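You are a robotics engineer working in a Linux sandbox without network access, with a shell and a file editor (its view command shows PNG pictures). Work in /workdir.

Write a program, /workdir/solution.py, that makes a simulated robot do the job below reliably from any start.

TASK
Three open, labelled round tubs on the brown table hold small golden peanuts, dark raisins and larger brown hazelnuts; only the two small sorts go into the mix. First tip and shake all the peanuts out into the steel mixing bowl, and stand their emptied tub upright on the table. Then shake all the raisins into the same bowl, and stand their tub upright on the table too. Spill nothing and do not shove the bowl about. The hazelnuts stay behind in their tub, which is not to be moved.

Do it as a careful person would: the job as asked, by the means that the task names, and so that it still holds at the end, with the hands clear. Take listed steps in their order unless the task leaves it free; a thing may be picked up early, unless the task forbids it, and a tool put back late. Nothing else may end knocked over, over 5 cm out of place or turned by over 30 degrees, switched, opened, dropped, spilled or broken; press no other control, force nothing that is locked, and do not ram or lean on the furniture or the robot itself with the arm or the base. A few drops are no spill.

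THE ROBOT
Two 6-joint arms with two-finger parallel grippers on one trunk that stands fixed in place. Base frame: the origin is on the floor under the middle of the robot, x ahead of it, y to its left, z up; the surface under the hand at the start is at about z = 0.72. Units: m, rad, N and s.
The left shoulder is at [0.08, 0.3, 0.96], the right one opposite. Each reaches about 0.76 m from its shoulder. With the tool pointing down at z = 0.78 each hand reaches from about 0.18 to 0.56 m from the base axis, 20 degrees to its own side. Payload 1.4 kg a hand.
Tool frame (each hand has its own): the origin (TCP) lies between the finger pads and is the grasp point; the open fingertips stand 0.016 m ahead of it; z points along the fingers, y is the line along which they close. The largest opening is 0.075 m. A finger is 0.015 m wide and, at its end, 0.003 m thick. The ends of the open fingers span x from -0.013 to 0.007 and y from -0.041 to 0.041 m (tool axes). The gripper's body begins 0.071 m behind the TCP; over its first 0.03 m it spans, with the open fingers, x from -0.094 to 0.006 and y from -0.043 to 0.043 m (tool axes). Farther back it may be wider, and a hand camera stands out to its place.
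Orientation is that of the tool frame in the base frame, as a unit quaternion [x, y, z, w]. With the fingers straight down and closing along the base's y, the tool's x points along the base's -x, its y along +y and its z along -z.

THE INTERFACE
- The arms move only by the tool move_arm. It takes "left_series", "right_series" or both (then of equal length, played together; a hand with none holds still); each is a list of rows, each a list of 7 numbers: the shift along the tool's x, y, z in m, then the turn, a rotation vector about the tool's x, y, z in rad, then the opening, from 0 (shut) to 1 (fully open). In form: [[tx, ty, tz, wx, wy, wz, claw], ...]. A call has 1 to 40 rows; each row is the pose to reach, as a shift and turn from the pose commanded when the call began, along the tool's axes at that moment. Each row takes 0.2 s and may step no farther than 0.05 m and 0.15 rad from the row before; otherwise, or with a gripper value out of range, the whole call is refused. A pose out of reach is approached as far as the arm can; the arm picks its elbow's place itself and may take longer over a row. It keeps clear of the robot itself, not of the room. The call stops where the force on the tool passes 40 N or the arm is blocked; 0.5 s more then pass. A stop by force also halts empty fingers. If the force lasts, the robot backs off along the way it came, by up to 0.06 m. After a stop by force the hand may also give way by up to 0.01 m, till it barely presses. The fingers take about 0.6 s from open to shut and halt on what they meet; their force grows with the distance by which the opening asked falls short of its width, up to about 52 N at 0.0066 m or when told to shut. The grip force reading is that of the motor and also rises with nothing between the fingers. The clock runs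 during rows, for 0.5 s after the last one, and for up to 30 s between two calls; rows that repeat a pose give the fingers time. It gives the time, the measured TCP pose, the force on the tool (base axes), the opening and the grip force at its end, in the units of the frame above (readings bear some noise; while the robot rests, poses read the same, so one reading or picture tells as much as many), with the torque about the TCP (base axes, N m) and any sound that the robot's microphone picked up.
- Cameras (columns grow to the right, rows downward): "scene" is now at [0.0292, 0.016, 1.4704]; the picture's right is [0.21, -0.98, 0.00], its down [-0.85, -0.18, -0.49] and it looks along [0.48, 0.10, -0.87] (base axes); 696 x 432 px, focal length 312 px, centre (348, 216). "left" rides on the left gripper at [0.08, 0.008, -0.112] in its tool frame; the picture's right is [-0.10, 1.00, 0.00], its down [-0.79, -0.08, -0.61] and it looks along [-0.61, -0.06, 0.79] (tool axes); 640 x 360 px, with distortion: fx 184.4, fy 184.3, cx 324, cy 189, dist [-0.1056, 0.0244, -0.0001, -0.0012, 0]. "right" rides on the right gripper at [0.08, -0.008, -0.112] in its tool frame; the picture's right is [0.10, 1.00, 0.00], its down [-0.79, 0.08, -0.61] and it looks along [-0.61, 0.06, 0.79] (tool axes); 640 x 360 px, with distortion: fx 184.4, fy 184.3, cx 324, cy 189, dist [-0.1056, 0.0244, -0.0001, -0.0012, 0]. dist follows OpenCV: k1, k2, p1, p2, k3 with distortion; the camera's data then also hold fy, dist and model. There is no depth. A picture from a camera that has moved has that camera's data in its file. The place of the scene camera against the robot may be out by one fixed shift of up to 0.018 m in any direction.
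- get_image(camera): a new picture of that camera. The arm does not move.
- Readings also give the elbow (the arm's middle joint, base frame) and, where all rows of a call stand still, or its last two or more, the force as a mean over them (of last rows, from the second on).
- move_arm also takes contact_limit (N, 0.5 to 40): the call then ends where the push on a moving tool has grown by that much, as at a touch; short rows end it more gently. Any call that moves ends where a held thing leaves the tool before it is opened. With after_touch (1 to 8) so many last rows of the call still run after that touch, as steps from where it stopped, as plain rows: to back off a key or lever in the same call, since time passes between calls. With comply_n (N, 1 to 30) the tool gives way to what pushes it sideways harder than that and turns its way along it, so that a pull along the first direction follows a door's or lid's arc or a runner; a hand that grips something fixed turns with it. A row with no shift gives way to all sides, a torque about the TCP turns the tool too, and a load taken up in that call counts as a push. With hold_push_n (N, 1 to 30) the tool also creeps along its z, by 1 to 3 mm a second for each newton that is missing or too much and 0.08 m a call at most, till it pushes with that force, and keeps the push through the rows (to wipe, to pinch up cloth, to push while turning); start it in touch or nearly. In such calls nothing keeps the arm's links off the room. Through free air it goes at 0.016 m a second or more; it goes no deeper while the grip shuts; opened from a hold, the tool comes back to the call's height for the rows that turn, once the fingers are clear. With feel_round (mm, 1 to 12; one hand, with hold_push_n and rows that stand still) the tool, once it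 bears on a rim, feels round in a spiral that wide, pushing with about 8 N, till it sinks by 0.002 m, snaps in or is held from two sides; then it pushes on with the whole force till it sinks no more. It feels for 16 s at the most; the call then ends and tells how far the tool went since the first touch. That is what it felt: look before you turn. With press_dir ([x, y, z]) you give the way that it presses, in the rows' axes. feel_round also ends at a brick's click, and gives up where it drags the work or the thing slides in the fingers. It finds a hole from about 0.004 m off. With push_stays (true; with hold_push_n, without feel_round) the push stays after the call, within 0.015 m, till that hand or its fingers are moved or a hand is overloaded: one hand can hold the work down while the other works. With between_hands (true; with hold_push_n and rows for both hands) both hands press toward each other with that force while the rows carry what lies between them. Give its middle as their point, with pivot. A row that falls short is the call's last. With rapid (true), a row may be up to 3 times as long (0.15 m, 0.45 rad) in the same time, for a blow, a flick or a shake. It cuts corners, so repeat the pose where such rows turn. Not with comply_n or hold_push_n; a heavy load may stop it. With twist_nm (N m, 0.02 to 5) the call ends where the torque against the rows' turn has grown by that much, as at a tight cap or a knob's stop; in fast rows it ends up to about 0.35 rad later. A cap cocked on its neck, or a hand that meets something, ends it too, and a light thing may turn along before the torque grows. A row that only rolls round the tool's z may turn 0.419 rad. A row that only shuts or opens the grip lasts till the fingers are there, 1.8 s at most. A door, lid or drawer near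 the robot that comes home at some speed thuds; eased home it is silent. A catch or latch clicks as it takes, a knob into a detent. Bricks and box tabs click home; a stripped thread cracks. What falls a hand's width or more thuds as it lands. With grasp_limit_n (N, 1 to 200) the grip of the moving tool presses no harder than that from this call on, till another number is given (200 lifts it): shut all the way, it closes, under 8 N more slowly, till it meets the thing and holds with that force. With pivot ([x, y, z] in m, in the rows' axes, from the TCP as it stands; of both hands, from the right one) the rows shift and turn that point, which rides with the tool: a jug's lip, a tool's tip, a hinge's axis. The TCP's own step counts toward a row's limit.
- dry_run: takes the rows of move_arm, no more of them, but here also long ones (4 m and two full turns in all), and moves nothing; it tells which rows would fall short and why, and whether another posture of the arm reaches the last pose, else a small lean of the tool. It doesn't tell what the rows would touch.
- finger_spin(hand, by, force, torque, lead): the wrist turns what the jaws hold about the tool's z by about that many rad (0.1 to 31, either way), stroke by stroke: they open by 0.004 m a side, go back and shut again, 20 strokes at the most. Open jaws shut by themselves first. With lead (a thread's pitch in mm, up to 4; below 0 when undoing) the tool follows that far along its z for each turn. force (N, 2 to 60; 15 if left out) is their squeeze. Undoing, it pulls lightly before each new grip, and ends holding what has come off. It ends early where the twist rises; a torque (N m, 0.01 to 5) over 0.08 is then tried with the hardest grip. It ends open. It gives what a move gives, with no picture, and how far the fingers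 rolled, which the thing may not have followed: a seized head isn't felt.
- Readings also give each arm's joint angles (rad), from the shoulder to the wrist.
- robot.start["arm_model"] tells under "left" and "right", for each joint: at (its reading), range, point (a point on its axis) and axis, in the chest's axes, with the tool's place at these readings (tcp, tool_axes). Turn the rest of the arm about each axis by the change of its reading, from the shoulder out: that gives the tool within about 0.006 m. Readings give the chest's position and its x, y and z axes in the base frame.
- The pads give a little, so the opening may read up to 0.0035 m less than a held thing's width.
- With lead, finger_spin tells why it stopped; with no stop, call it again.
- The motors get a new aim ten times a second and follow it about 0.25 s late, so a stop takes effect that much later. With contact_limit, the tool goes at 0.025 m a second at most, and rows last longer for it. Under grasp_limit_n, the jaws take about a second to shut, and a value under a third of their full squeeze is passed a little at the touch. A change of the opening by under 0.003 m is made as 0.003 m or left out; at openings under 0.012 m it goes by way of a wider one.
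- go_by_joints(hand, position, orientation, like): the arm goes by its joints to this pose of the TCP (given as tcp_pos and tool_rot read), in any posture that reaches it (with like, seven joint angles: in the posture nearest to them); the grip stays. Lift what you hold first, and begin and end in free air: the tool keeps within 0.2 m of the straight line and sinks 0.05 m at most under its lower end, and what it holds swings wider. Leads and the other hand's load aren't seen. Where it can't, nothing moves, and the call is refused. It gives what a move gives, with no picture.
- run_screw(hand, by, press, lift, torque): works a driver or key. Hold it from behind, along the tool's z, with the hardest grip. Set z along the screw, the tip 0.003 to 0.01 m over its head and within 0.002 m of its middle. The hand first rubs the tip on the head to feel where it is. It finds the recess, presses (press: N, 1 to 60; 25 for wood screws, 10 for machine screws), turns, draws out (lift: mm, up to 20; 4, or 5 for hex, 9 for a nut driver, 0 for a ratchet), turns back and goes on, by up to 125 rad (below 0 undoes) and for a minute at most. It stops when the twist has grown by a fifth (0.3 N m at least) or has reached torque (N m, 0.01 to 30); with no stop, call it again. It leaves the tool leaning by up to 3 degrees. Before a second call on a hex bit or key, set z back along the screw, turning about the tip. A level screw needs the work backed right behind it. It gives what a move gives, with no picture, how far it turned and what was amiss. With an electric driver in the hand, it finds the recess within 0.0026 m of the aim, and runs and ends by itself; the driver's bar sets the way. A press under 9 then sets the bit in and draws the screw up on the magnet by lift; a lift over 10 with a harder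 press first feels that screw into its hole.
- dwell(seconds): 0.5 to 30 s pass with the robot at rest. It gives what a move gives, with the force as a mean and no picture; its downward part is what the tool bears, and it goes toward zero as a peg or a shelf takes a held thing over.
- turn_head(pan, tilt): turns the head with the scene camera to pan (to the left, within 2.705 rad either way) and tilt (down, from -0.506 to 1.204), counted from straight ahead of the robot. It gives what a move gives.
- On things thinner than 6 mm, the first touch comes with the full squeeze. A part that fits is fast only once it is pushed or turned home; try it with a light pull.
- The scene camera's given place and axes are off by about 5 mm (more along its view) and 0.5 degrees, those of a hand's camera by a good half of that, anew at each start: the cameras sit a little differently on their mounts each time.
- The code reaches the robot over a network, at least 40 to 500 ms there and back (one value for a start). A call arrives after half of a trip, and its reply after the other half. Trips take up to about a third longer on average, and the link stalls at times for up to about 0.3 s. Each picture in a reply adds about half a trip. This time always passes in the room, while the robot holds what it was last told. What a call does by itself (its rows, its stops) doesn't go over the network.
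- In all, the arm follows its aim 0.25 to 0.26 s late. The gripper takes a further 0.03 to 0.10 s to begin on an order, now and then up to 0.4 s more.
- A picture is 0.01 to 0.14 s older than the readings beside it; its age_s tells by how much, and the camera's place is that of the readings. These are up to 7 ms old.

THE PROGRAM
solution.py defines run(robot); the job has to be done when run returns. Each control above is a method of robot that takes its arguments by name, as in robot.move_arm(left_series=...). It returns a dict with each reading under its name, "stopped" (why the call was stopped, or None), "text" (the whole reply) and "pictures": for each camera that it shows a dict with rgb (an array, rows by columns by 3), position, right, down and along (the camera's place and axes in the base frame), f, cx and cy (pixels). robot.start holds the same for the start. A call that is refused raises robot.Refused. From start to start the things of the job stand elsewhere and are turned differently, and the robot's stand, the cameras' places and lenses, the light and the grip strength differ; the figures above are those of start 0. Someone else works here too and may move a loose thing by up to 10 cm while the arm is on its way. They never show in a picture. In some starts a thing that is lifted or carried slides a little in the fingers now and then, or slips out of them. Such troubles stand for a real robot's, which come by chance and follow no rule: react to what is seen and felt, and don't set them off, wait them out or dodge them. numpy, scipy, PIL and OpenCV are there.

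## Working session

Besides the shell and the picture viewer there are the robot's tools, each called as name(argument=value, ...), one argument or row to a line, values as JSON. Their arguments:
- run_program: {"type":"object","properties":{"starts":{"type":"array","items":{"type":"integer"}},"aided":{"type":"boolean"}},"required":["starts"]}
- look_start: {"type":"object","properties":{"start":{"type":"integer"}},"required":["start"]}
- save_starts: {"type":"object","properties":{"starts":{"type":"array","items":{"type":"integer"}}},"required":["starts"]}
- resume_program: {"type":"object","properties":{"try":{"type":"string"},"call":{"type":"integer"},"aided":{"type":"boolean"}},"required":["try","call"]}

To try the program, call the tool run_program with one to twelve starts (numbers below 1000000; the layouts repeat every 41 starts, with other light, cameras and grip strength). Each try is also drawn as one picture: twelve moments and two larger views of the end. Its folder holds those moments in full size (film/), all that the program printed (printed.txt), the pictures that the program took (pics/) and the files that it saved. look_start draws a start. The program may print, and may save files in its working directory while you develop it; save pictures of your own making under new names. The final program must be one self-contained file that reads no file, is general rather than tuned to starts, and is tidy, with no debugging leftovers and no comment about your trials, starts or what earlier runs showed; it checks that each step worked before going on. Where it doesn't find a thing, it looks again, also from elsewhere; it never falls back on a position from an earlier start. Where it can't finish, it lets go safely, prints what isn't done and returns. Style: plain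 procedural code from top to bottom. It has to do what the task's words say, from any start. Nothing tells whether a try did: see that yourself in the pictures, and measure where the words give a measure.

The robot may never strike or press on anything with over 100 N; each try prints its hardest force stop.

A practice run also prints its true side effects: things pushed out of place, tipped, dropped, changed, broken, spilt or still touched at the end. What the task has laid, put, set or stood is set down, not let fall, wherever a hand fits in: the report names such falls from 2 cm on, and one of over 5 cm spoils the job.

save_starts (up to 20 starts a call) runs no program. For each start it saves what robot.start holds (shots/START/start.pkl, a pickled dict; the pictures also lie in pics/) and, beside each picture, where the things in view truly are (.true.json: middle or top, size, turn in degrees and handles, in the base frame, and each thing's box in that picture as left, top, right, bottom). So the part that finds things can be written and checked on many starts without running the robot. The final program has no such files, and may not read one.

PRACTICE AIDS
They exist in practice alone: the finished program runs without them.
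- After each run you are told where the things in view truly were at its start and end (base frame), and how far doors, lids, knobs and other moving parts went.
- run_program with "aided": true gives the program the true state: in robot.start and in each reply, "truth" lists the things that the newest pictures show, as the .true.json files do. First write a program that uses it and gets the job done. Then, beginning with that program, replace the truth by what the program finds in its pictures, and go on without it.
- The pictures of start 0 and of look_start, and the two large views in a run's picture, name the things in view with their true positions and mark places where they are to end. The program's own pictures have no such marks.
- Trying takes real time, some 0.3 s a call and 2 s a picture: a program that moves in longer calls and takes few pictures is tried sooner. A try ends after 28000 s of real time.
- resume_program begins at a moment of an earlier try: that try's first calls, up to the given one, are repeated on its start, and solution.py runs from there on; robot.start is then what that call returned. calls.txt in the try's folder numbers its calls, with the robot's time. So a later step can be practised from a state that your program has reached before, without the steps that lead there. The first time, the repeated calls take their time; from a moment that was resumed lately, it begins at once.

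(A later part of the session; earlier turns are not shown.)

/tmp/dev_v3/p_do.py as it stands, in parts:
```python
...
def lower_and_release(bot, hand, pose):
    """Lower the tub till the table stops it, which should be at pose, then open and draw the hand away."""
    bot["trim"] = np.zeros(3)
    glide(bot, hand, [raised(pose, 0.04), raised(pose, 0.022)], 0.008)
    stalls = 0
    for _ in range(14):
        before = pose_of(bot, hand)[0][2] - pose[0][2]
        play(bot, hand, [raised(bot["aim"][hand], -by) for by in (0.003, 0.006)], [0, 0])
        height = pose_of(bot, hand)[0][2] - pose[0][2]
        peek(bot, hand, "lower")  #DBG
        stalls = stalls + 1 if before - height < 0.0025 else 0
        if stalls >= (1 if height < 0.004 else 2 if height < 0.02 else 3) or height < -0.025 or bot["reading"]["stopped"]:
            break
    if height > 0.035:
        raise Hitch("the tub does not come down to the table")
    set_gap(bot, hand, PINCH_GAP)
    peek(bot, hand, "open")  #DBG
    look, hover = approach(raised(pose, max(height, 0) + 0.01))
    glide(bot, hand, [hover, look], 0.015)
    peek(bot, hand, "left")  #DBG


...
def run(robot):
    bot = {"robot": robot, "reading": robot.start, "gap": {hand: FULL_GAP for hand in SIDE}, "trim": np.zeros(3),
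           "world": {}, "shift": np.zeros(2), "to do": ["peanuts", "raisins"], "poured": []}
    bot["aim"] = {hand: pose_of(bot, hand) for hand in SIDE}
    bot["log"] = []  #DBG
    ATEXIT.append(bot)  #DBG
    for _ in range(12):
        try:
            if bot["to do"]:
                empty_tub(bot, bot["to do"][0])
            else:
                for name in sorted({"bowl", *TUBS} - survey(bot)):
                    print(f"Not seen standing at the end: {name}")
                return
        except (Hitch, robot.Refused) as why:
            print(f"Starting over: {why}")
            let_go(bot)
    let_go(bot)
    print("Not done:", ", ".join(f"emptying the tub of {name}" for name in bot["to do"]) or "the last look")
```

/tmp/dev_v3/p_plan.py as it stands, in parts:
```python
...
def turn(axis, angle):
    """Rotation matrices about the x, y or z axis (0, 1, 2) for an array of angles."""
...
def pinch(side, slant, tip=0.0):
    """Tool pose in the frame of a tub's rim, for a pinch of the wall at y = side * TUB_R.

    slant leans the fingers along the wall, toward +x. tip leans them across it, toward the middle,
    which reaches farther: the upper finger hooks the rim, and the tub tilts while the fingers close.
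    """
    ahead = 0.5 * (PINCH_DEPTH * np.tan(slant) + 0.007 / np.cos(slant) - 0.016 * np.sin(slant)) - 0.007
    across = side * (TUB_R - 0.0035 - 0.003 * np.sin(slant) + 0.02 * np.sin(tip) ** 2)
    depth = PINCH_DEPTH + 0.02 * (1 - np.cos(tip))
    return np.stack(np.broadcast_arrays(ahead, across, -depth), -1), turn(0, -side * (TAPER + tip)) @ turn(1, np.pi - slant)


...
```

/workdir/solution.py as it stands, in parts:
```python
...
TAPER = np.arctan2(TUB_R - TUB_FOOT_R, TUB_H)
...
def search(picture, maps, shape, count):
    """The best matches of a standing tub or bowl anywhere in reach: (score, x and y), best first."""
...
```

```bash
cd /workdir && cat dev/p_see.py dev/p_dbg.py dev/build.py
```

```text
# ---------------------------------------------------------------- seeing

EDGE_BINS = 12
UNSEEN = 0.2


def project(picture, points):
    """Pixel places of points given in the base frame; far outside the picture where they can't be seen."""
    d = points - picture["position"]
    depth = d @ picture["along"]
    x, y = (d @ picture[way] / np.maximum(depth, 1e-3) for way in ("right", "down"))
    r2 = x * x + y * y
    if "dist" in picture:
        k1, k2, p1, p2, k3 = picture["dist"]
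        s = 1 + r2 * (k1 + r2 * (k2 + r2 * k3))
        x, y = x * s + 2 * p1 * x * y + p2 * (r2 + 2 * x * x), y * s + p1 * (r2 + 2 * y * y) + 2 * p2 * x * y
    uv = np.stack([picture["cx"] + picture["f"] * x, picture["cy"] + picture.get("fy", picture["f"]) * y], -1)
    return np.where(((depth > 0.01) & (r2 < 6))[..., None], uv, -5000.0)


def look_up(image, uv, outside=0.0, layer=None):
    """Values of an image at pixel places."""
    u, v = np.rint(uv[..., 0]).astype(int), np.rint(uv[..., 1]).astype(int)
    inside = (u >= 0) & (v >= 0) & (u < image.shape[1]) & (v < image.shape[0])
    index = np.where(inside, v, 0), np.where(inside, u, 0)
    values = image[index] if layer is None else image[index + (layer,)]
    return np.where(inside if values.ndim == inside.ndim else inside[..., None], values, outside)


def region(picture, points, grow=0):
    """Mask of the convex outline of points."""
    mask = np.zeros(picture["rgb"].shape[:2], np.uint8)
    uv = project(picture, points)
    uv = uv[np.abs(uv).max(-1) < 4000]
    if len(uv) > 2:
        cv2.fillConvexPoly(mask, cv2.convexHull(np.rint(uv).astype(np.int32)), 1)
    return cv2.dilate(mask, np.ones((2 * grow + 1,) * 2, np.uint8)) > 0


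def hand_mask(picture, pose, gap):
    """The part of a hand camera's picture that its own gripper fills."""
    parts = [[[x, y, z] for x in (-0.094, 0.008) for y in (-0.047, 0.047) for z in (-0.064, -0.09)],
             [[x, y, z] for x in (-0.07, -0.015) for y in (-0.03, 0.03) for z in (-0.08, -0.15)]]
    for s in (1, -1):
        inner = s * gap / 2
        parts.append([[0.005, inner, 0.016], [-0.008, inner + s * 0.003, 0.016], [0.006, inner, -0.06],
                      [-0.08, inner, -0.055], [0.006, inner + s * 0.025, -0.06], [-0.06, inner + s * 0.04, -0.055]])
    return np.any([region(picture, pose[0] + np.array(part) @ pose[1].T, 3) for part in parts], 0)


def edge_maps(picture, median, hidden=None):
    """For each direction across an edge, how clearly each pixel lies on such an edge (0 to 1)."""
    rgb = cv2.medianBlur(picture["rgb"], median).astype(np.float32)
    r, g, b = np.moveaxis(np.log(cv2.GaussianBlur(rgb, (0, 0), 0.8) + 14), -1, 0)
    layers = np.stack([(r + g + 2 * b) / 4, 1.5 * (r - b)], -1)
    gx, gy = (cv2.Sobel(layers, cv2.CV_32F, i, 1 - i, scale=1 / 8) for i in (1, 0))
    maps = []
    for a in np.arange(EDGE_BINS) * np.pi / EDGE_BINS:
        across = np.linalg.norm(gx * np.cos(a) + gy * np.sin(a), axis=-1)
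        along = np.linalg.norm(gy * np.cos(a) - gx * np.sin(a), axis=-1)
        edge = np.maximum(across - 1.5 * along, 0)
        maps.append(edge / (edge + 0.012 + 0.7 * cv2.GaussianBlur(across, (0, 0), 5)))
    maps = np.stack(maps, -1).astype(np.float32)
    if hidden is not None:
        maps[hidden] = UNSEEN
    return maps


def outline(shape, centre, axis, eye):
    """Points in a row along the edges of a tub or bowl, and for each a second point that gives the edge's way."""
    top, foot, height = (BOWL_R, BOWL_FOOT_R, BOWL_H) if shape == "bowl" else (TUB_R, TUB_FOOT_R, TUB_H)
    centre, axis = np.broadcast_arrays(centre, axis)
    to_eye = eye - centre
    rise = (to_eye * axis).sum(-1, keepdims=True)
    level = to_eye - rise * axis
    u = unit(level)
    v = np.cross(axis, u)

    def on_wall(angle, down):
        radius = top + (foot - top) * down
        return (centre[..., None, :] - (height * down)[..., None] * axis[..., None, :]
                + radius[..., None] * (np.cos(angle)[..., None] * u[..., None, :]
                                       + np.sin(angle)[..., None] * v[..., None, :]))

    zero = np.zeros(centre.shape[:-1] + (1,))
    if shape == "bowl":
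        angle = zero + np.linspace(-np.pi, np.pi, 72, endpoint=False)
        return on_wall(angle, 0 * angle), on_wall(angle + 0.05, 0 * angle)
    graze = np.arccos(np.clip((top + rise * (top - foot) / height) / np.linalg.norm(level, axis=-1, keepdims=True),
                              -1, 0.95))
    side = np.linspace(0.06, 0.94, 12)
    angle = np.concatenate([zero + np.linspace(-np.pi, np.pi, 36, endpoint=False),
                            graze * np.linspace(-0.95, 0.95, 16), graze + 0 * side, 0 * side - graze], -1)
    down = zero + np.concatenate([np.zeros(36), np.ones(16), side, side])
    curved = np.arange(76) < 52
    return on_wall(angle, down), on_wall(angle + 0.05 * curved, down + 0.05 * ~curved)


def edge_score(picture, maps, shape, centre, axis):
    points, further = outline(shape, centre, axis, picture["position"])
    uv = project(picture, points)
    step = project(picture, further) - uv
    across = np.rint(np.arctan2(step[..., 0], -step[..., 1]) * EDGE_BINS / np.pi).astype(int) % EDGE_BINS
    # Points that fall on one another in the picture tell no more than one, nor do the halves of a rim seen edge on.
    to_eye = picture["position"] - centre
    spacing = np.linalg.norm(uv - np.roll(uv, 1, -2), axis=-1) / picture["f"]
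    weight = np.minimum(spacing * np.linalg.norm(to_eye, axis=-1, keepdims=True) / 0.003, 1)
    weight[..., :36] *= np.minimum(0.5 + 100 * np.abs((to_eye * axis).sum(-1, keepdims=True)), 1)
    return UNSEEN + (weight * (look_up(maps, uv, UNSEEN, across) - UNSEEN)).mean(-1)


def widen(maps, pixels):
    if pixels == 0:
        return maps
    wide = cv2.dilate(maps, np.ones((pixels + 1 | 1,) * 2, np.uint8))
    return cv2.GaussianBlur(wide, (0, 0), pixels / 2)


def fit(picture, maps, shape, centre, axis, shift, lean):
    """The middle of the rim, the axis and the score of the best match near a guess.

    shift (m, one number or x, y, z) and lean (rad, one number or across and toward the camera) say
    how far off the guess may be.
    """
    rng = np.random.default_rng(0)
    sideways = unit(np.cross(axis, picture["position"] - centre))
    shift, lean = shift * np.ones(3), lean * np.ones(2)
    leaning = lean[:, None] * [sideways, np.cross(axis, sideways)]

    def scores(x, maps):
        axes = unit(axis + x[:, 3:] @ leaning)
        centres = centre + x[:, :3] * shift + (axes - axis) * (TUB_H / 2 if shape == "tub" else 0)
        return centres, axes, edge_score(picture, maps, shape, centres, axes) - 0.004 * (x * x).sum(1)

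    x = rng.normal(size=(5000, 5))
    for pixels, keep in ((8, 160), (6, 80), (4, 40), (3, 24), (2, 12), (1, 8), (0, 6), (0, 3), (0, 1)):
        centres, axes, score = scores(x, widen(maps, pixels))
        best = np.argsort(-score)[:keep]
        depth = np.linalg.norm(centre - picture["position"])
        size = (pixels + 0.7) * 0.6 * depth / picture["f"]
        spread = np.minimum(np.concatenate([size / shift, 1.5 * size / TUB_H / lean]), 0.5)
        children = np.repeat(x[best], 1400 // keep, 0)
        noise = rng.normal(size=children.shape) * spread * rng.uniform(0.2, 1, (len(children), 1))
        noise[:, :3] += (rng.normal(size=(len(children), 1)) * unit(centre - picture["position"])
                         * np.minimum(2 * size / shift, 0.5))
        x = np.concatenate([x[best], children + noise])
    return centres[best[0]], axes[best[0]], score[best[0]]


def search(picture, maps, shape, count):
    """The best matches of a standing tub or bowl anywhere in reach: (score, x and y), best first."""
    z = BOWL_Z if shape == "bowl" else TUB_Z
    grid = np.stack(np.meshgrid(np.arange(0.1, 0.95, 0.008), np.arange(-0.75, 0.75, 0.008), indexing="ij"), -1)
    scores = edge_score(picture, widen(maps, 2), shape, at_height(grid, z), UP).astype(np.float32)
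    tops = np.argwhere(scores == cv2.dilate(scores, np.ones((9, 9), np.uint8)))
    steps = np.stack(np.meshgrid(*[np.linspace(-0.012, 0.012, 13)] * 2, np.linspace(-0.02, 0.02, 5)), -1).reshape(-1, 3)
    sharp, matches = widen(maps, 1), []
    for top in tops[np.argsort(-scores[tuple(tops.T)])[:count]]:
        centre = at_height(grid[tuple(top)], z)
        ray = picture["position"] - centre
        fine = edge_score(picture, sharp, shape, centre + steps * [1, 1, 0] + steps[:, 2:] * ray / ray[2], UP)
        matches.append((fine.max(), centre[:2] + steps[fine.argmax(), :2]))
    return sorted(matches, key=lambda match: -match[0])


def mismatch(picture, xy):
    """How unlike a tub of each sort, or an empty one, the thing standing at xy looks. None if it is no tub."""
    centre = at_height(xy, TUB_Z)
    body = region(picture, centre + TUB_POINTS * [0.9, 0.9, 1])
    mouth = region(picture, centre + ring(0.045, 0, 12))
    around = region(picture, centre + TUB_POINTS, 4) & ~region(picture, centre + TUB_POINTS, 1)
    heap = region(picture, centre + np.concatenate([ring(0.04, -0.083, 12), ring(0.042, -0.06, 12)]))
    middle = region(picture, centre + ring(0.036, -0.065, 12))
    if min(middle.sum(), mouth.sum(), around.sum(), (body & ~heap).sum()) < 20:
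        return None
    rgb = picture["rgb"] + 1.0
    blue = rgb[..., 2]
    if (np.median(blue[body]) < 1.6 * np.percentile(blue[around], 30)
            or np.percentile(blue[mouth], 20) > 1.7 * np.percentile(blue[body], 15)):
        return None
    # The milky wall serves as the white against which the contents' colour is judged.
    wall = np.median(rgb[body & ~heap], 0)
    rgb /= wall
    warmth = rgb[..., 0] - rgb[..., 2]
    r, g, b = rgb[heap & (warmth >= np.percentile(warmth[heap], 70))].mean(0)
    gold, yellow = r - b, (g - b) / max(r - b, 0.01)
    light = np.percentile(cv2.GaussianBlur(rgb[..., 1], (0, 0), 0.8)[middle], 10)
    tinted = (wall[0] / wall[2] - 1.22) / 0.08
    faults = {"peanuts": [(0.55 - gold) / 0.08, (0.6 - yellow) / 0.025],
              "hazelnuts": [(0.33 - gold) / 0.05, (yellow - 0.53) / 0.025],
              "raisins": [(gold - 0.12) / 0.06, (light - 0.72) / 0.07, tinted],
              "empty": [(gold - 0.08) / 0.06, (0.82 - light) / 0.07, tinted]}
    return {kind: np.maximum(values, 0).sum() for kind, values in faults.items()}


def find_things(picture, names, places, poured, hidden=None):
    """Where a picture shows the bowl and the tubs in names: x and y by name, for those that it does show.

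    places holds where things last stood, and poured the names of the tubs that may be empty.
    """
    maps = edge_maps(picture, 3, hidden)
    score, bowl = search(picture, maps, "bowl", 5)[0]
    found = {"bowl": bowl} if score > 0.63 else {}
    tubs, costs = [], []
    for score, xy in search(picture, maps, "tub", 20):
        if any(np.linalg.norm(xy - other) < 0.09 for other in tubs) or (found and np.linalg.norm(xy - bowl) < 0.13):
            continue
        unlike = mismatch(picture, xy)
        if unlike:
            tubs.append(xy)
            costs.append([min(unlike[name], unlike["empty"] if name in poured else np.inf)
                          + max(0.66 - score, 0) / 0.06
                          + (min(10 * np.linalg.norm(xy - places[name]), 2) - 0.7 if name in places else 0)
                          for name in names])
    costs = np.array(costs + [[2.2] * len(names)] * len(names))
    for i, j in zip(*linear_sum_assignment(costs)):
        if i < len(tubs):
            found[names[j]] = tubs[i]
    return found


def pieces_left(picture, centre, frame, world, name):
    """Whether golden or reddish spots of the size of a peanut or a raisin show on the milky floor of a held tub."""
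    floor = centre + ring(0.041, 0.005 - TUB_H, 16) @ frame.T
    r, _, b = np.moveaxis(np.log(cv2.medianBlur(picture["rgb"], 3) + np.float32(14)), -1, 0)
    size = 0.0028 * picture["f"] / np.linalg.norm(floor.mean(0) - picture["position"])
    blueness = cv2.GaussianBlur(b - r, (0, 0), size)
    xx, yy, xy = (cv2.Sobel(blueness, cv2.CV_32F, i, 2 - i, scale=size**2 / 4) for i in (2, 0, 1))
    spots = (xx + yy) / 2 - np.hypot((xx - yy) / 2, xy)
    for other in set(world) - {name, "bowl"}:
        # What lies in the other tubs shines through, but more faintly.
        spots[region(picture, at_height(world[other], TUB_Z) + TUB_POINTS, 8)] *= 0.6
    return spots[region(picture, floor)].max(initial=0) > (0.04 if name == "peanuts" else 0.021)


def bare_spots(picture, world, name):
    """Places where the table is seen to be free for the tub called name: x, y and a cost for each."""
    step = 0.005
    grid = np.stack(np.meshgrid(np.arange(0.05, 1.0, step), np.arange(-0.85, 0.85, step), indexing="ij"), -1)
    uv = project(picture, at_height(grid, TABLE_Z))
    colour = np.log(look_up(cv2.medianBlur(picture["rgb"], 5), uv, 255.0) + 8)
    covered = {other: look_up(region(picture, at_height(xy, 0) + (
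        np.concatenate([ring(BOWL_R, BOWL_Z, 16), ring(BOWL_FOOT_R, TABLE_Z, 16)]) if other == "bowl"
        else TUB_POINTS + UP * TUB_Z), 3), uv) > 0 for other, xy in world.items()}
    known = np.any(list(covered.values()), 0)
    near = np.any([np.linalg.norm(grid - xy, axis=-1) < 0.13 for xy in world.values()], 0)
    off = colour - np.median(colour[near & ~known], 0)
    bare = (np.abs(off.mean(-1)) < 0.35) & (np.abs(off[..., 0] - off[..., 2]) < 0.3)
    bare |= covered[name] & (np.linalg.norm(grid - world[name], axis=-1) < 0.085)

    def share(mask, radius):
        disc = cv2.getStructuringElement(cv2.MORPH_ELLIPSE, (2 * round(radius / step) + 1,) * 2).astype(np.float32)
        return cv2.filter2D(mask.astype(np.float32), -1, disc / disc.sum(), borderType=cv2.BORDER_CONSTANT)

    _, parts = cv2.connectedComponents((share(bare | known, 0.075) > 0.92).astype(np.uint8))
    joined = np.isin(parts, parts[known]) & (parts > 0)
    doubt, far_doubt = 1 - share(bare, 0.075), 1 - share(bare | known, 0.13)
    free = (joined & (doubt < 0.08) & (far_doubt < 0.3)) | (np.linalg.norm(grid - world[name], axis=-1) < 0.012)
    spots = np.concatenate([grid, np.minimum(25 * doubt + 2 * far_doubt, 2.5)[..., None]], -1)
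    return spots[::3, ::3][free[::3, ::3]]


ATEXIT = []


def note(bot, tag, reply=None, **more):
    r = bot["reading"]
    entry = {"tag": tag, "reading": {k: v for k, v in r.items() if k not in ("pictures", "arm_model")}, **more}
    if reply:
        entry.update(picture=reply["pictures"][more["camera"]], truth=reply.get("truth"))
    elif r.get("stopped"):
        print("  STOPPED", r["t"], str(r["stopped"])[:70])
    bot["log"].append(entry)


_run = run


def run(robot):
    import pickle
    try:
        _run(robot)
    finally:
        pickle.dump(ATEXIT[-1]["log"], open("log.pkl", "wb"))


def peek(bot, hand, tag):
    note(bot, tag, reply=bot["robot"].get_image(camera=hand), camera=hand)
import sys,re
s=''.join(open(f'/workdir/dev/p_{n}.py').read() for n in ('head','plan','see','do'))
if 'final' in sys.argv:
    s=''.join(l for l in s.splitlines(True) if not l.rstrip().endswith('#DBG'))
else:
    s+=open('/workdir/dev/p_dbg.py').read()
open('/workdir/solution.py','w').write(s)
```

```bash
cd /workdir && cat dev/rv.py dev/t_bowlmove.py dev/t_pivot.py dev/t_empty.py; ls runs | tail -30; ls runs/026_start147
```

```text
exec(open('/workdir/dev/p_head.py').read()+open('/workdir/dev/p_plan.py').read()+open('/workdir/dev/p_see.py').read())
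import sys,time,pickle,glob
sys.path.insert(0,'/workdir/dev')
from mont import mont,lab
np.set_printoptions(precision=3,suppress=True,linewidth=200)
def L(run): return pickle.load(open(f'/workdir/runs/{run}/log.pkl','rb'))
def pose(e,h): return np.array(e['reading'][h+'_tcp_pos']),Rotation.from_quat(e['reading'][h+'_tool_rot']).as_matrix()
def draw(im,pic,shape,c,a,col):
    for u in project(pic,outline(shape,c,a,pic['position'])[0]):
        if abs(u).max()<2000: cv2.circle(im,(int(round(u[0])),int(round(u[1]))),1,col,-1)
def nearest(e,c):
    T=[t for t in e.get('truth') or [] if t['name'].startswith('tub of')]
    return min(T,key=lambda t:np.linalg.norm(t['centre']-c)) if T else None
def view(e,label=''):
    im=lab(e['picture']['rgb'],label+e['tag'])
    if 'seen' in e:
        draw(im,e['picture'],'tub',*e['guess'][:2],(0,0,255));draw(im,e['picture'],'tub',*e['seen'][:2],(0,255,0))
        cv2.putText(im,f"{e['seen'][2]:.2f}",(200,20),0,.6,(0,255,255),2)
    return im
def text(run):
    for e in L(run):
        r=e['reading']
        if 'goal' in e:
            h=e['hand'];p,R=pose(e,h)
            print(f"{r['t']:6.1f} {e['tag']} {h[0]} dp{((p-e['goal'][0])*1000).round().astype(int)} dR{(rotvec(R@e['goal'][1].T)/DEG).round().astype(int)} F{np.round(r[h+'_ft_force']).astype(int)} gap {r[h+'_finger_gap']} {r[h+'_gripper_force']} {r['stopped'] or ''}")
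        elif e['camera']!='scene':
            h=e['camera'];p,R=pose(e,h);o=f"       == {e['tag']}"
            if 'seen' in e:
                c,a,s=e['seen'];o+=f" s{s:.2f} inhand {(R.T@(c-p)*1000).round().astype(int)} ax {(R.T@a).round(2)} dguess {((c-e['guess'][0])*1000).round().astype(int)}"
            else: c,a=p,UP
            t=nearest(e,c-a*.044)
            if t:o+=f" true {t['name'][7:10]} tilt {t['tilt']} z{t['foot_top_z']}"+(f" err {((c-a*.044-t['centre'])*1000).round().astype(int)} seen tilt {np.arccos(a[2])/DEG:.0f}" if 'seen' in e else '')
            B=[t for t in e.get('truth') or [] if t['name'].startswith('steel')]
            if B:o+=f" B{np.round(B[0]['centre'][:2],3)}"
            print(o)
if __name__=='__main__':
    if len(sys.argv)==2:text(sys.argv[1])
    else:
        tags=sys.argv[2].split(',');cam=sys.argv[3] if len(sys.argv)>3 else 'hand'
        ims=[view(e,r.split('start')[1]+' ') for r in sys.argv[1].split(',') for e in L(r) if 'picture' in e and e['tag'] in tags and (e['camera']=='scene')==(cam=='scene')]
        mont(ims,'/workdir/dev/m0.png',int(sys.argv[4]) if len(sys.argv)>4 else 4,float(sys.argv[5]) if len(sys.argv)>5 else .65)
exec(open('/workdir/dev/rv.py').read().split("if __name__")[0])
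for run in sorted(sum([glob.glob(f'/workdir/runs/{g}_*') for g in sys.argv[1].split(',')],[])):
    run=run.split('/')[-1];last={};o=[]
    for e in L(run):
        for t in e.get('truth') or []:
            n=t['name']
            if n.startswith('steel') or 'hazel' in n:
                c=np.array(t['centre'][:2])
                if n in last and np.linalg.norm(c-last[n])>.0025:o.append(f"{n[:8]} {e['tag']}@{e['reading']['t']:.0f} {((c-last[n])*1000).round()}")
                last[n]=c
    if o:print(run,o)
exec(open('/workdir/dev/rv.py').read().split("if __name__")[0])
X=[];Y=[];far=[]
for run in sorted(glob.glob('/workdir/runs/02[0-246]*')):
  run=run.split('/')[-1]
  for e in L(run):
    if e['tag'] not in('hover',) or 'seen' not in e:continue
    h=e['camera'];p,R=pose(e,h);c,a,s=e['seen'];t=nearest(e,c-a*.044)
    if not t or s<.4:continue
    w=np.cross(a,UP);mid=c-a*.044
    err=(p+np.cross(w,mid-p)+mid-p-t['centre'])[2]      # error of the TCP's height
    lever=-np.cross(w,R[:,2])[2];spare=along_arm(h,(p,R))[1]
    X.append((lever,1,spare));Y.append(err)
    if int(run[9:])%41 in(24,26) and spare<.03:far.append(f"{run[9:]}: pitch err {lever/DEG:.1f} deg, z err {err*1000:.0f}, spare {spare*1000:.0f}")
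X=np.array(X);Y=np.array(Y)
for name,m in(('all',X[:,2]>-1),('stretched',X[:,2]<.03),('bent',X[:,2]>=.03)):
    k=np.linalg.lstsq(X[m,:2],Y[m],rcond=None)[0];print(name,m.sum(),'L, offset',k.round(3),'sd',Y[m].std().round(4),'->',(Y[m]-X[m,:2]@k).std().round(4),'lever mean/sd deg',(X[m,0].mean()/DEG).round(1),(X[m,0].std()/DEG).round(1))
print('\n'.join(far))
exec(open('/workdir/dev/rv.py').read().split("if __name__")[0])
def floor_blobs(picture, centre, axis):
    floor = centre + ring(0.041, -TUB_H + 0.005, 16) @ rot(np.cross(UP, axis)*1.0).T
    rgb = cv2.medianBlur(picture["rgb"], 3).astype(np.float32)
    r, g, b = np.moveaxis(np.log(rgb + 14), -1, 0)
    sigma = 0.0028 * picture["f"] / np.linalg.norm(floor.mean(0) - picture["position"])
    out=[]
    for layer in (b - r, (r + g + b) / 3):
        s = cv2.GaussianBlur(layer, (0, 0), sigma)
        xx, yy, xy = (cv2.Sobel(s, cv2.CV_32F, i, 2 - i, scale=1 / 4) for i in (2, 0, 1))
        out.append(sigma**2*((xx + yy) / 2 - np.hypot((xx - yy) / 2, xy)))
    return floor, out, sigma
ims=[]
for run in sorted(sum([glob.glob(f'/workdir/runs/{g}_*') for g in sys.argv[1].split(',')],[])):
  run=run.split('/')[-1]
  for e in L(run):
    if e['tag']!='down' or 'seen' not in e: continue
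    pic=e['picture'];c,a,s=e['seen']
    floor,out,sg=floor_blobs(pic,c,a)
    m=region(pic,floor)
    u,v=project(pic,floor).mean(0).astype(int)
    crop=cv2.copyMakeBorder(pic['rgb'],100,100,100,100,0)[v+45:v+165,u+20:u+180]
    im=cv2.resize(np.clip(crop*1.5,0,255).astype(np.uint8),None,fx=1.5,fy=1.5)
    for q in project(pic,floor): cv2.circle(im,(int((q[0]-u+80)*1.5),int((q[1]-v+55)*1.5)),1,(0,255,0),-1)
    cv2.putText(im,f"{run[1:3]}/{run[9:]} {out[0][m].max()*1000:.0f} {out[1][m].max()*1000:.0f}",(3,175),0,.55,(255,255,0),2)
    ims.append(im)
n=8
while len(ims)%n: ims.append(ims[0]*0)
cv2.imwrite('/workdir/dev/m0.png',np.vstack([np.hstack(ims[i:i+n]) for i in range(0,len(ims),n)])[...,::-1])
022_start49
022_start53
022_start55
022_start67
023_start0
024_start104
024_start41
024_start45
024_start59
024_start62
024_start63
024_start66
024_start71
024_start85
024_start87
024_start94
024_start96
025_start96
026_start123
026_start125
026_start129
026_start131
026_start135
026_start139
026_start140
026_start143
026_start147
026_start149
026_start151
026_start152
calls.txt
film
film.png
log.pkl
pics
printed.txt
solution.py
```

```bash
cd /workdir && cat runs/026_start147/printed.txt; python3 dev/rv.py 026_start147 | head -48; python3 dev/t_bowlmove.py 020,021,022,024,026
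```

```text
  error [-0.042 -0.012] now [0. 0.] shift [-0.042 -0.012]
Starting over: the tub is not where it was seen
peanuts left 1 slant 49 tip 48 heading 36 13.4
Starting over: the fingers hold only the brim
  place [0.57 0.32] 2.1 3
peanuts left 1 slant 54 tip 0 heading 4 1.4
  place [0.51 0.37] 3.4 3
raisins left 1 slant 54 tip 24 heading 36 2.4
  place [0.66 0.2 ] 0.7 3
   1.2 move l dp[-1  0 -7] dR[0 1 0] F[-2  0 -4] gap 0.075 0.0 
   2.8 joints l dp[ 3  2 -2] dR[1 0 0] F[ 3 -1  0] gap 0.075 0.0 
   4.3 move r dp[-1  0 -5] dR[0 1 0] F[-1  0 -3] gap 0.075 0.1 
   5.8 joints r dp[0 0 0] dR[0 1 1] F[ 3 -1  2] gap 0.075 0.1 
  14.1 joints l dp[-4  1  4] dR[0 1 0] F[0 1 2] gap 0.075 0.0 
  15.8 move l dp[-2  0  6] dR[0 0 0] F[-2  1  2] gap 0.064 0.0 
       == look s0.58 inhand [ 35 -44 158] ax [-0.2  -0.55 -0.81] dguess [-39  -9 -30] true pea tilt 0 z[0.72, 0.808] err [-18  -3 -30] seen tilt 2 B[0.491 0.102]
  22.7 move l dp[  1   0 -11] dR[0 1 0] F[-2  1 -4] gap 0.064 0.1 
  24.4 joints l dp[6 4 2] dR[ 1 -1  0] F[ 2 -1  0] gap 0.064 0.0 
  36.6 joints l dp[-2  8  2] dR[0 1 0] F[-6  3 -2] gap 0.064 0.0 
  38.3 move l dp[-1  0  7] dR[0 0 0] F[ 1 -1  1] gap 0.064 0.1 
       == look s0.54 inhand [ 16 -57 187] ax [-0.37 -0.63 -0.68] dguess [ 12   6 -33] true pea tilt 0 z[0.72, 0.808] err [-18   1 -33] seen tilt 7 B[0.491 0.102]
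  47.1 move l dp[-3 -1  2] dR[0 1 0] F[-4  1  1] gap 0.064 0.1 
  48.4 settled l dp[ 0 -3  8] dR[0 0 0] F[ 5 -2  2] gap 0.064 0.1 
  49.3 move l dp[ 0 -3 10] dR[0 0 0] F[-9  2  3] gap 0.064 0.0 
  50.6 settled l dp[ 1 -1  2] dR[0 0 0] F[-2  0  2] gap 0.064 0.0 
       == hover s0.44 inhand [53 -8 51] ax [-0.41 -0.78 -0.47] dguess [ 5  1 -7] true pea tilt 0 z[0.72, 0.808] err [ -2  -2 -26] seen tilt 4 B[0.491 0.102]
  54.6 move l dp[ 3 -4 14] dR[-1 -1  0] F[ 0 -1  2] gap 0.064 0.1 
  55.9 settled l dp[ 4 -1  5] dR[-1 -1  0] F[-4  1  3] gap 0.064 0.0 
  56.7 move l dp[ 5 -4 19] dR[-1 -2  0] F[-5  1  5] gap 0.064 0.1 
  58.0 settled l dp[ 5 -2  6] dR[-1 -2  0] F[-5  1  4] gap 0.064 0.0 
  58.9 move l dp[ 9 -4 28] dR[-1 -3  0] F[-3 -1  4] gap 0.064 0.0 
  60.1 settled l dp[ 7 -1  8] dR[-1 -3  0] F[-4  0  4] gap 0.064 0.0 
  61.0 move l dp[11 -5 35] dR[-2 -4  0] F[-8  2  6] gap 0.064 0.1 
       == in s0.35 inhand [ 37 -43  25] ax [-0.42 -0.87 -0.25] dguess [ 10  -2 -11] true pea tilt 0 z[0.72, 0.808] err [ 11  -6 -36] seen tilt 6 B[0.492 0.102]
  68.6 move l dp[ 8  0 21] dR[-1 -2  0] F[2 0 2] gap 0.0038 49.9 
       == shut true pea tilt 56 z[0.695, 0.866] B[0.474 0.101]
  71.5 move l dp[-13   7 -38] dR[2 5 0] F[ 6 -2 -6] gap 0.0038 50.2 
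  72.8 settled l dp[-14   7 -27] dR[2 5 0] F[ 5 -1 -4] gap 0.004 50.4 
  73.9 move l dp[-16   8 -46] dR[2 6 0] F[ 5 -2 -6] gap 0.004 50.2 
  75.1 settled l dp[-12   4 -19] dR[2 5 0] F[ 1  1 -5] gap 0.004 50.4 
  76.0 move l dp[-16   8 -42] dR[2 5 0] F[-8  3 -1] gap 0.004 50.8 
  77.3 settled l dp[-10   3 -15] dR[2 5 0] F[-1  0 -3] gap 0.004 50.0 
  78.2 move l dp[-13   7 -35] dR[2 5 0] F[-2  1 -2] gap 0.004 50.1 
       == lift s0.26 inhand [  9 -46  -8] ax [-0.81 -0.07 -0.58] dguess [  7 -17 -19] true pea tilt 48 z[0.717, 0.88] err [  6  -2 -26] seen tilt 45 B[0.46  0.097]
       == back s0.31 inhand [  9 -47  -7] ax [-0.81 -0.07 -0.58] dguess [ 0  1 -2] true pea tilt 48 z[0.717, 0.88] err [  6  -2 -27] seen tilt 45 B[0.46  0.097]
  97.7 move l dp[-10  -1  -8] dR[0 3 0] F[0 0 1] gap 0.0038 50.0 
       == down s0.36 inhand [ 11 -46  -6] ax [-0.84 -0.06 -0.54] dguess [-2  2 -3] true pea tilt 6 z[0.785, 0.887] err [ -9  -4 -18] seen tilt 5 B[0.46  0.097]
 101.8 move l dp[-10  -2  -8] dR[0 3 0] F[1 0 1] gap 0.004 50.0 
 102.9 move l dp[-9 -2 -9] dR[0 3 0] F[ 0 -1  0] gap 0.004 49.5 
       == lower true pea tilt 3 z[0.743, 0.839] B[0.46  0.097]
 104.3 move l dp[-9 -2 -9] dR[0 3 0] F[-1  0  0] gap 0.004 49.8 
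       == lower true pea tilt 4 z[0.737, 0.833] B[0.46  0.097]
 105.6 move l dp[-9 -2 -9] dR[0 3 0] F[0 0 1] gap 0.004 50.0 
       == lower true pea tilt 3 z[0.732, 0.827] B[0.46  0.097]
 106.9 move l dp[-8 -2 -9] dR[0 3 0] F[1 0 0] gap 0.004 50.0 
       == lower true pea tilt 3 z[0.726, 0.821] B[0.46  0.097]
 108.2 move l dp[-10  -2  -8] dR[0 3 0] F[0 0 0] gap 0.004 49.8 
021_start22 ['steel mi watch@19 [-20. -91.]']
021_start65 ['steel mi lift@54 [-13.  -1.]']
022_start106 ['steel mi shut@72 [-10.  -1.]']
022_start24 ['steel mi lift@48 [-9. -1.]']
026_start147 ['steel mi shut@69 [-18.  -1.]', 'steel mi lift@79 [-14.  -4.]']
026_start149 ['tub of h in@280 [-2.  2.]']
```

View /workdir/runs/026_start147/film.png

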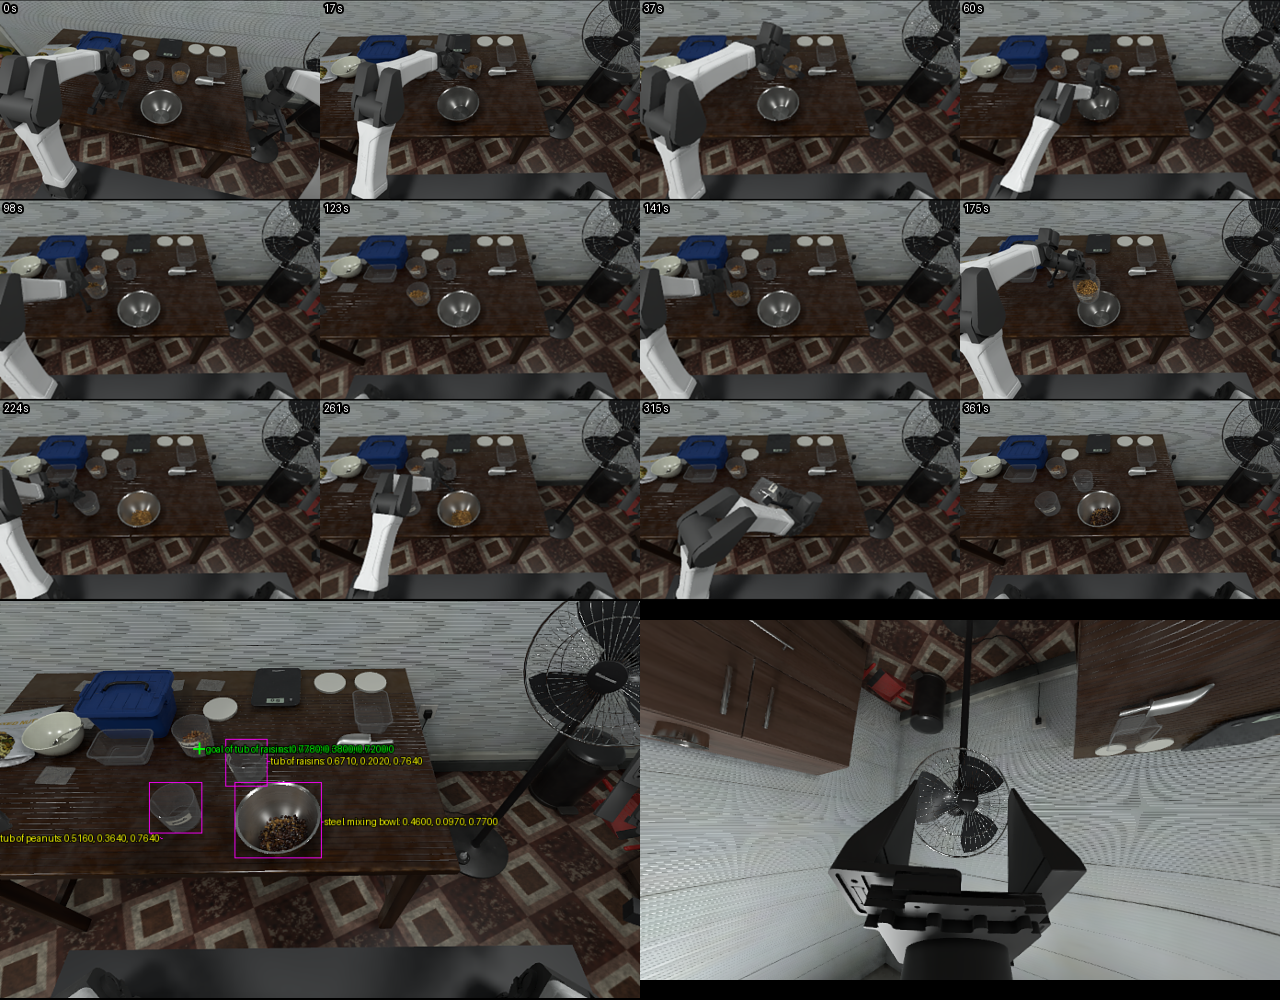

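```bash
cd /workdir && sed -i 's/for _ in range(12):/for _ in range(16):/' dev/p_do.py && python3 dev/build.py final && python3 - <<'E'
import ast,re
s=open('/workdir/solution.py').read()
t=ast.parse(s)
print(len(s.splitlines()),'lines; longest',max(map(len,s.splitlines())))
for i,l in enumerate(s.splitlines(),1):
    if len(l)>120:print('LONG',i,len(l))
    if re.search(r'DBG|note\(|peek|"log"|"tag"|truth|open\(|pickle',l):print('LEFT',i,l)
# unused names
top=[n.name for n in t.body if isinstance(n,(ast.FunctionDef,ast.ClassDef))]+[x.id for n in t.body if isinstance(n,ast.Assign) for tg in n.targets for x in ast.walk(tg) if isinstance(x,ast.Name)]
loads={x.id for x in ast.walk(t) if isinstance(x,ast.Name) and isinstance(x.ctx,ast.Load)}
print('unused top',[n for n in top if n not in loads])
import builtins
for f in [n for n in t.body if isinstance(n,ast.FunctionDef)]:
    st={x.id for x in ast.walk(f) if isinstance(x,ast.Name) and isinstance(x.ctx,ast.Store)}|{a.arg for x in ast.walk(f) if isinstance(x,ast.arguments) for a in x.args}|{x.name for x in ast.walk(f) if isinstance(x,(ast.FunctionDef,ast.ExceptHandler)) and x is not f}
    ld={x.id for x in ast.walk(f) if isinstance(x,ast.Name) and isinstance(x.ctx,ast.Load)}
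    if st-ld-{'_'}:print(f.name,'unused',st-ld-{'_'})
    und=ld-st-set(top)-set(dir(builtins))-{'np','cv2','re','Rotation','linear_sum_assignment'}
    if und:print(f.name,'undefined',und)
E
```

```text
1107 lines; longest 124
LONG 241 124
LONG 1020 122
unused top ['run']
swing_to unused {None}
```

```bash
cd /workdir && python3 - <<'E'
p='dev/p_plan.py';s=open(p).read()
a='''    return np.stack(np.broadcast_arrays(ahead, across, -depth), -1), turn(0, -side * (TAPER + tip)) @ turn(1, np.pi - slant)
'''
b='''    R = turn(0, -side * (TAPER + tip)) @ turn(1, np.pi - slant)
    return np.stack(np.broadcast_arrays(ahead, across, -depth), -1), R
'''
assert a in s;open(p,'w').write(s.replace(a,b))
p='dev/p_do.py';s=open(p).read()
a='''        if stalls >= (1 if height < 0.004 else 2 if height < 0.02 else 3) or height < -0.025 or bot["reading"]["stopped"]:
'''
b='''        stands = stalls >= (1 if height < 0.004 else 2 if height < 0.02 else 3)
        if stands or height < -0.025 or bot["reading"]["stopped"]:
'''
assert a in s;open(p,'w').write(s.replace(a,b))
E
python3 dev/build.py final && python3 -c "import ast;s=open('solution.py').read();ast.parse(s);print(max(map(len,s.splitlines())))" && mkdir -p dev_v4 && cp dev/p_*.py solution.py dev_v4/
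```

```text
120
```

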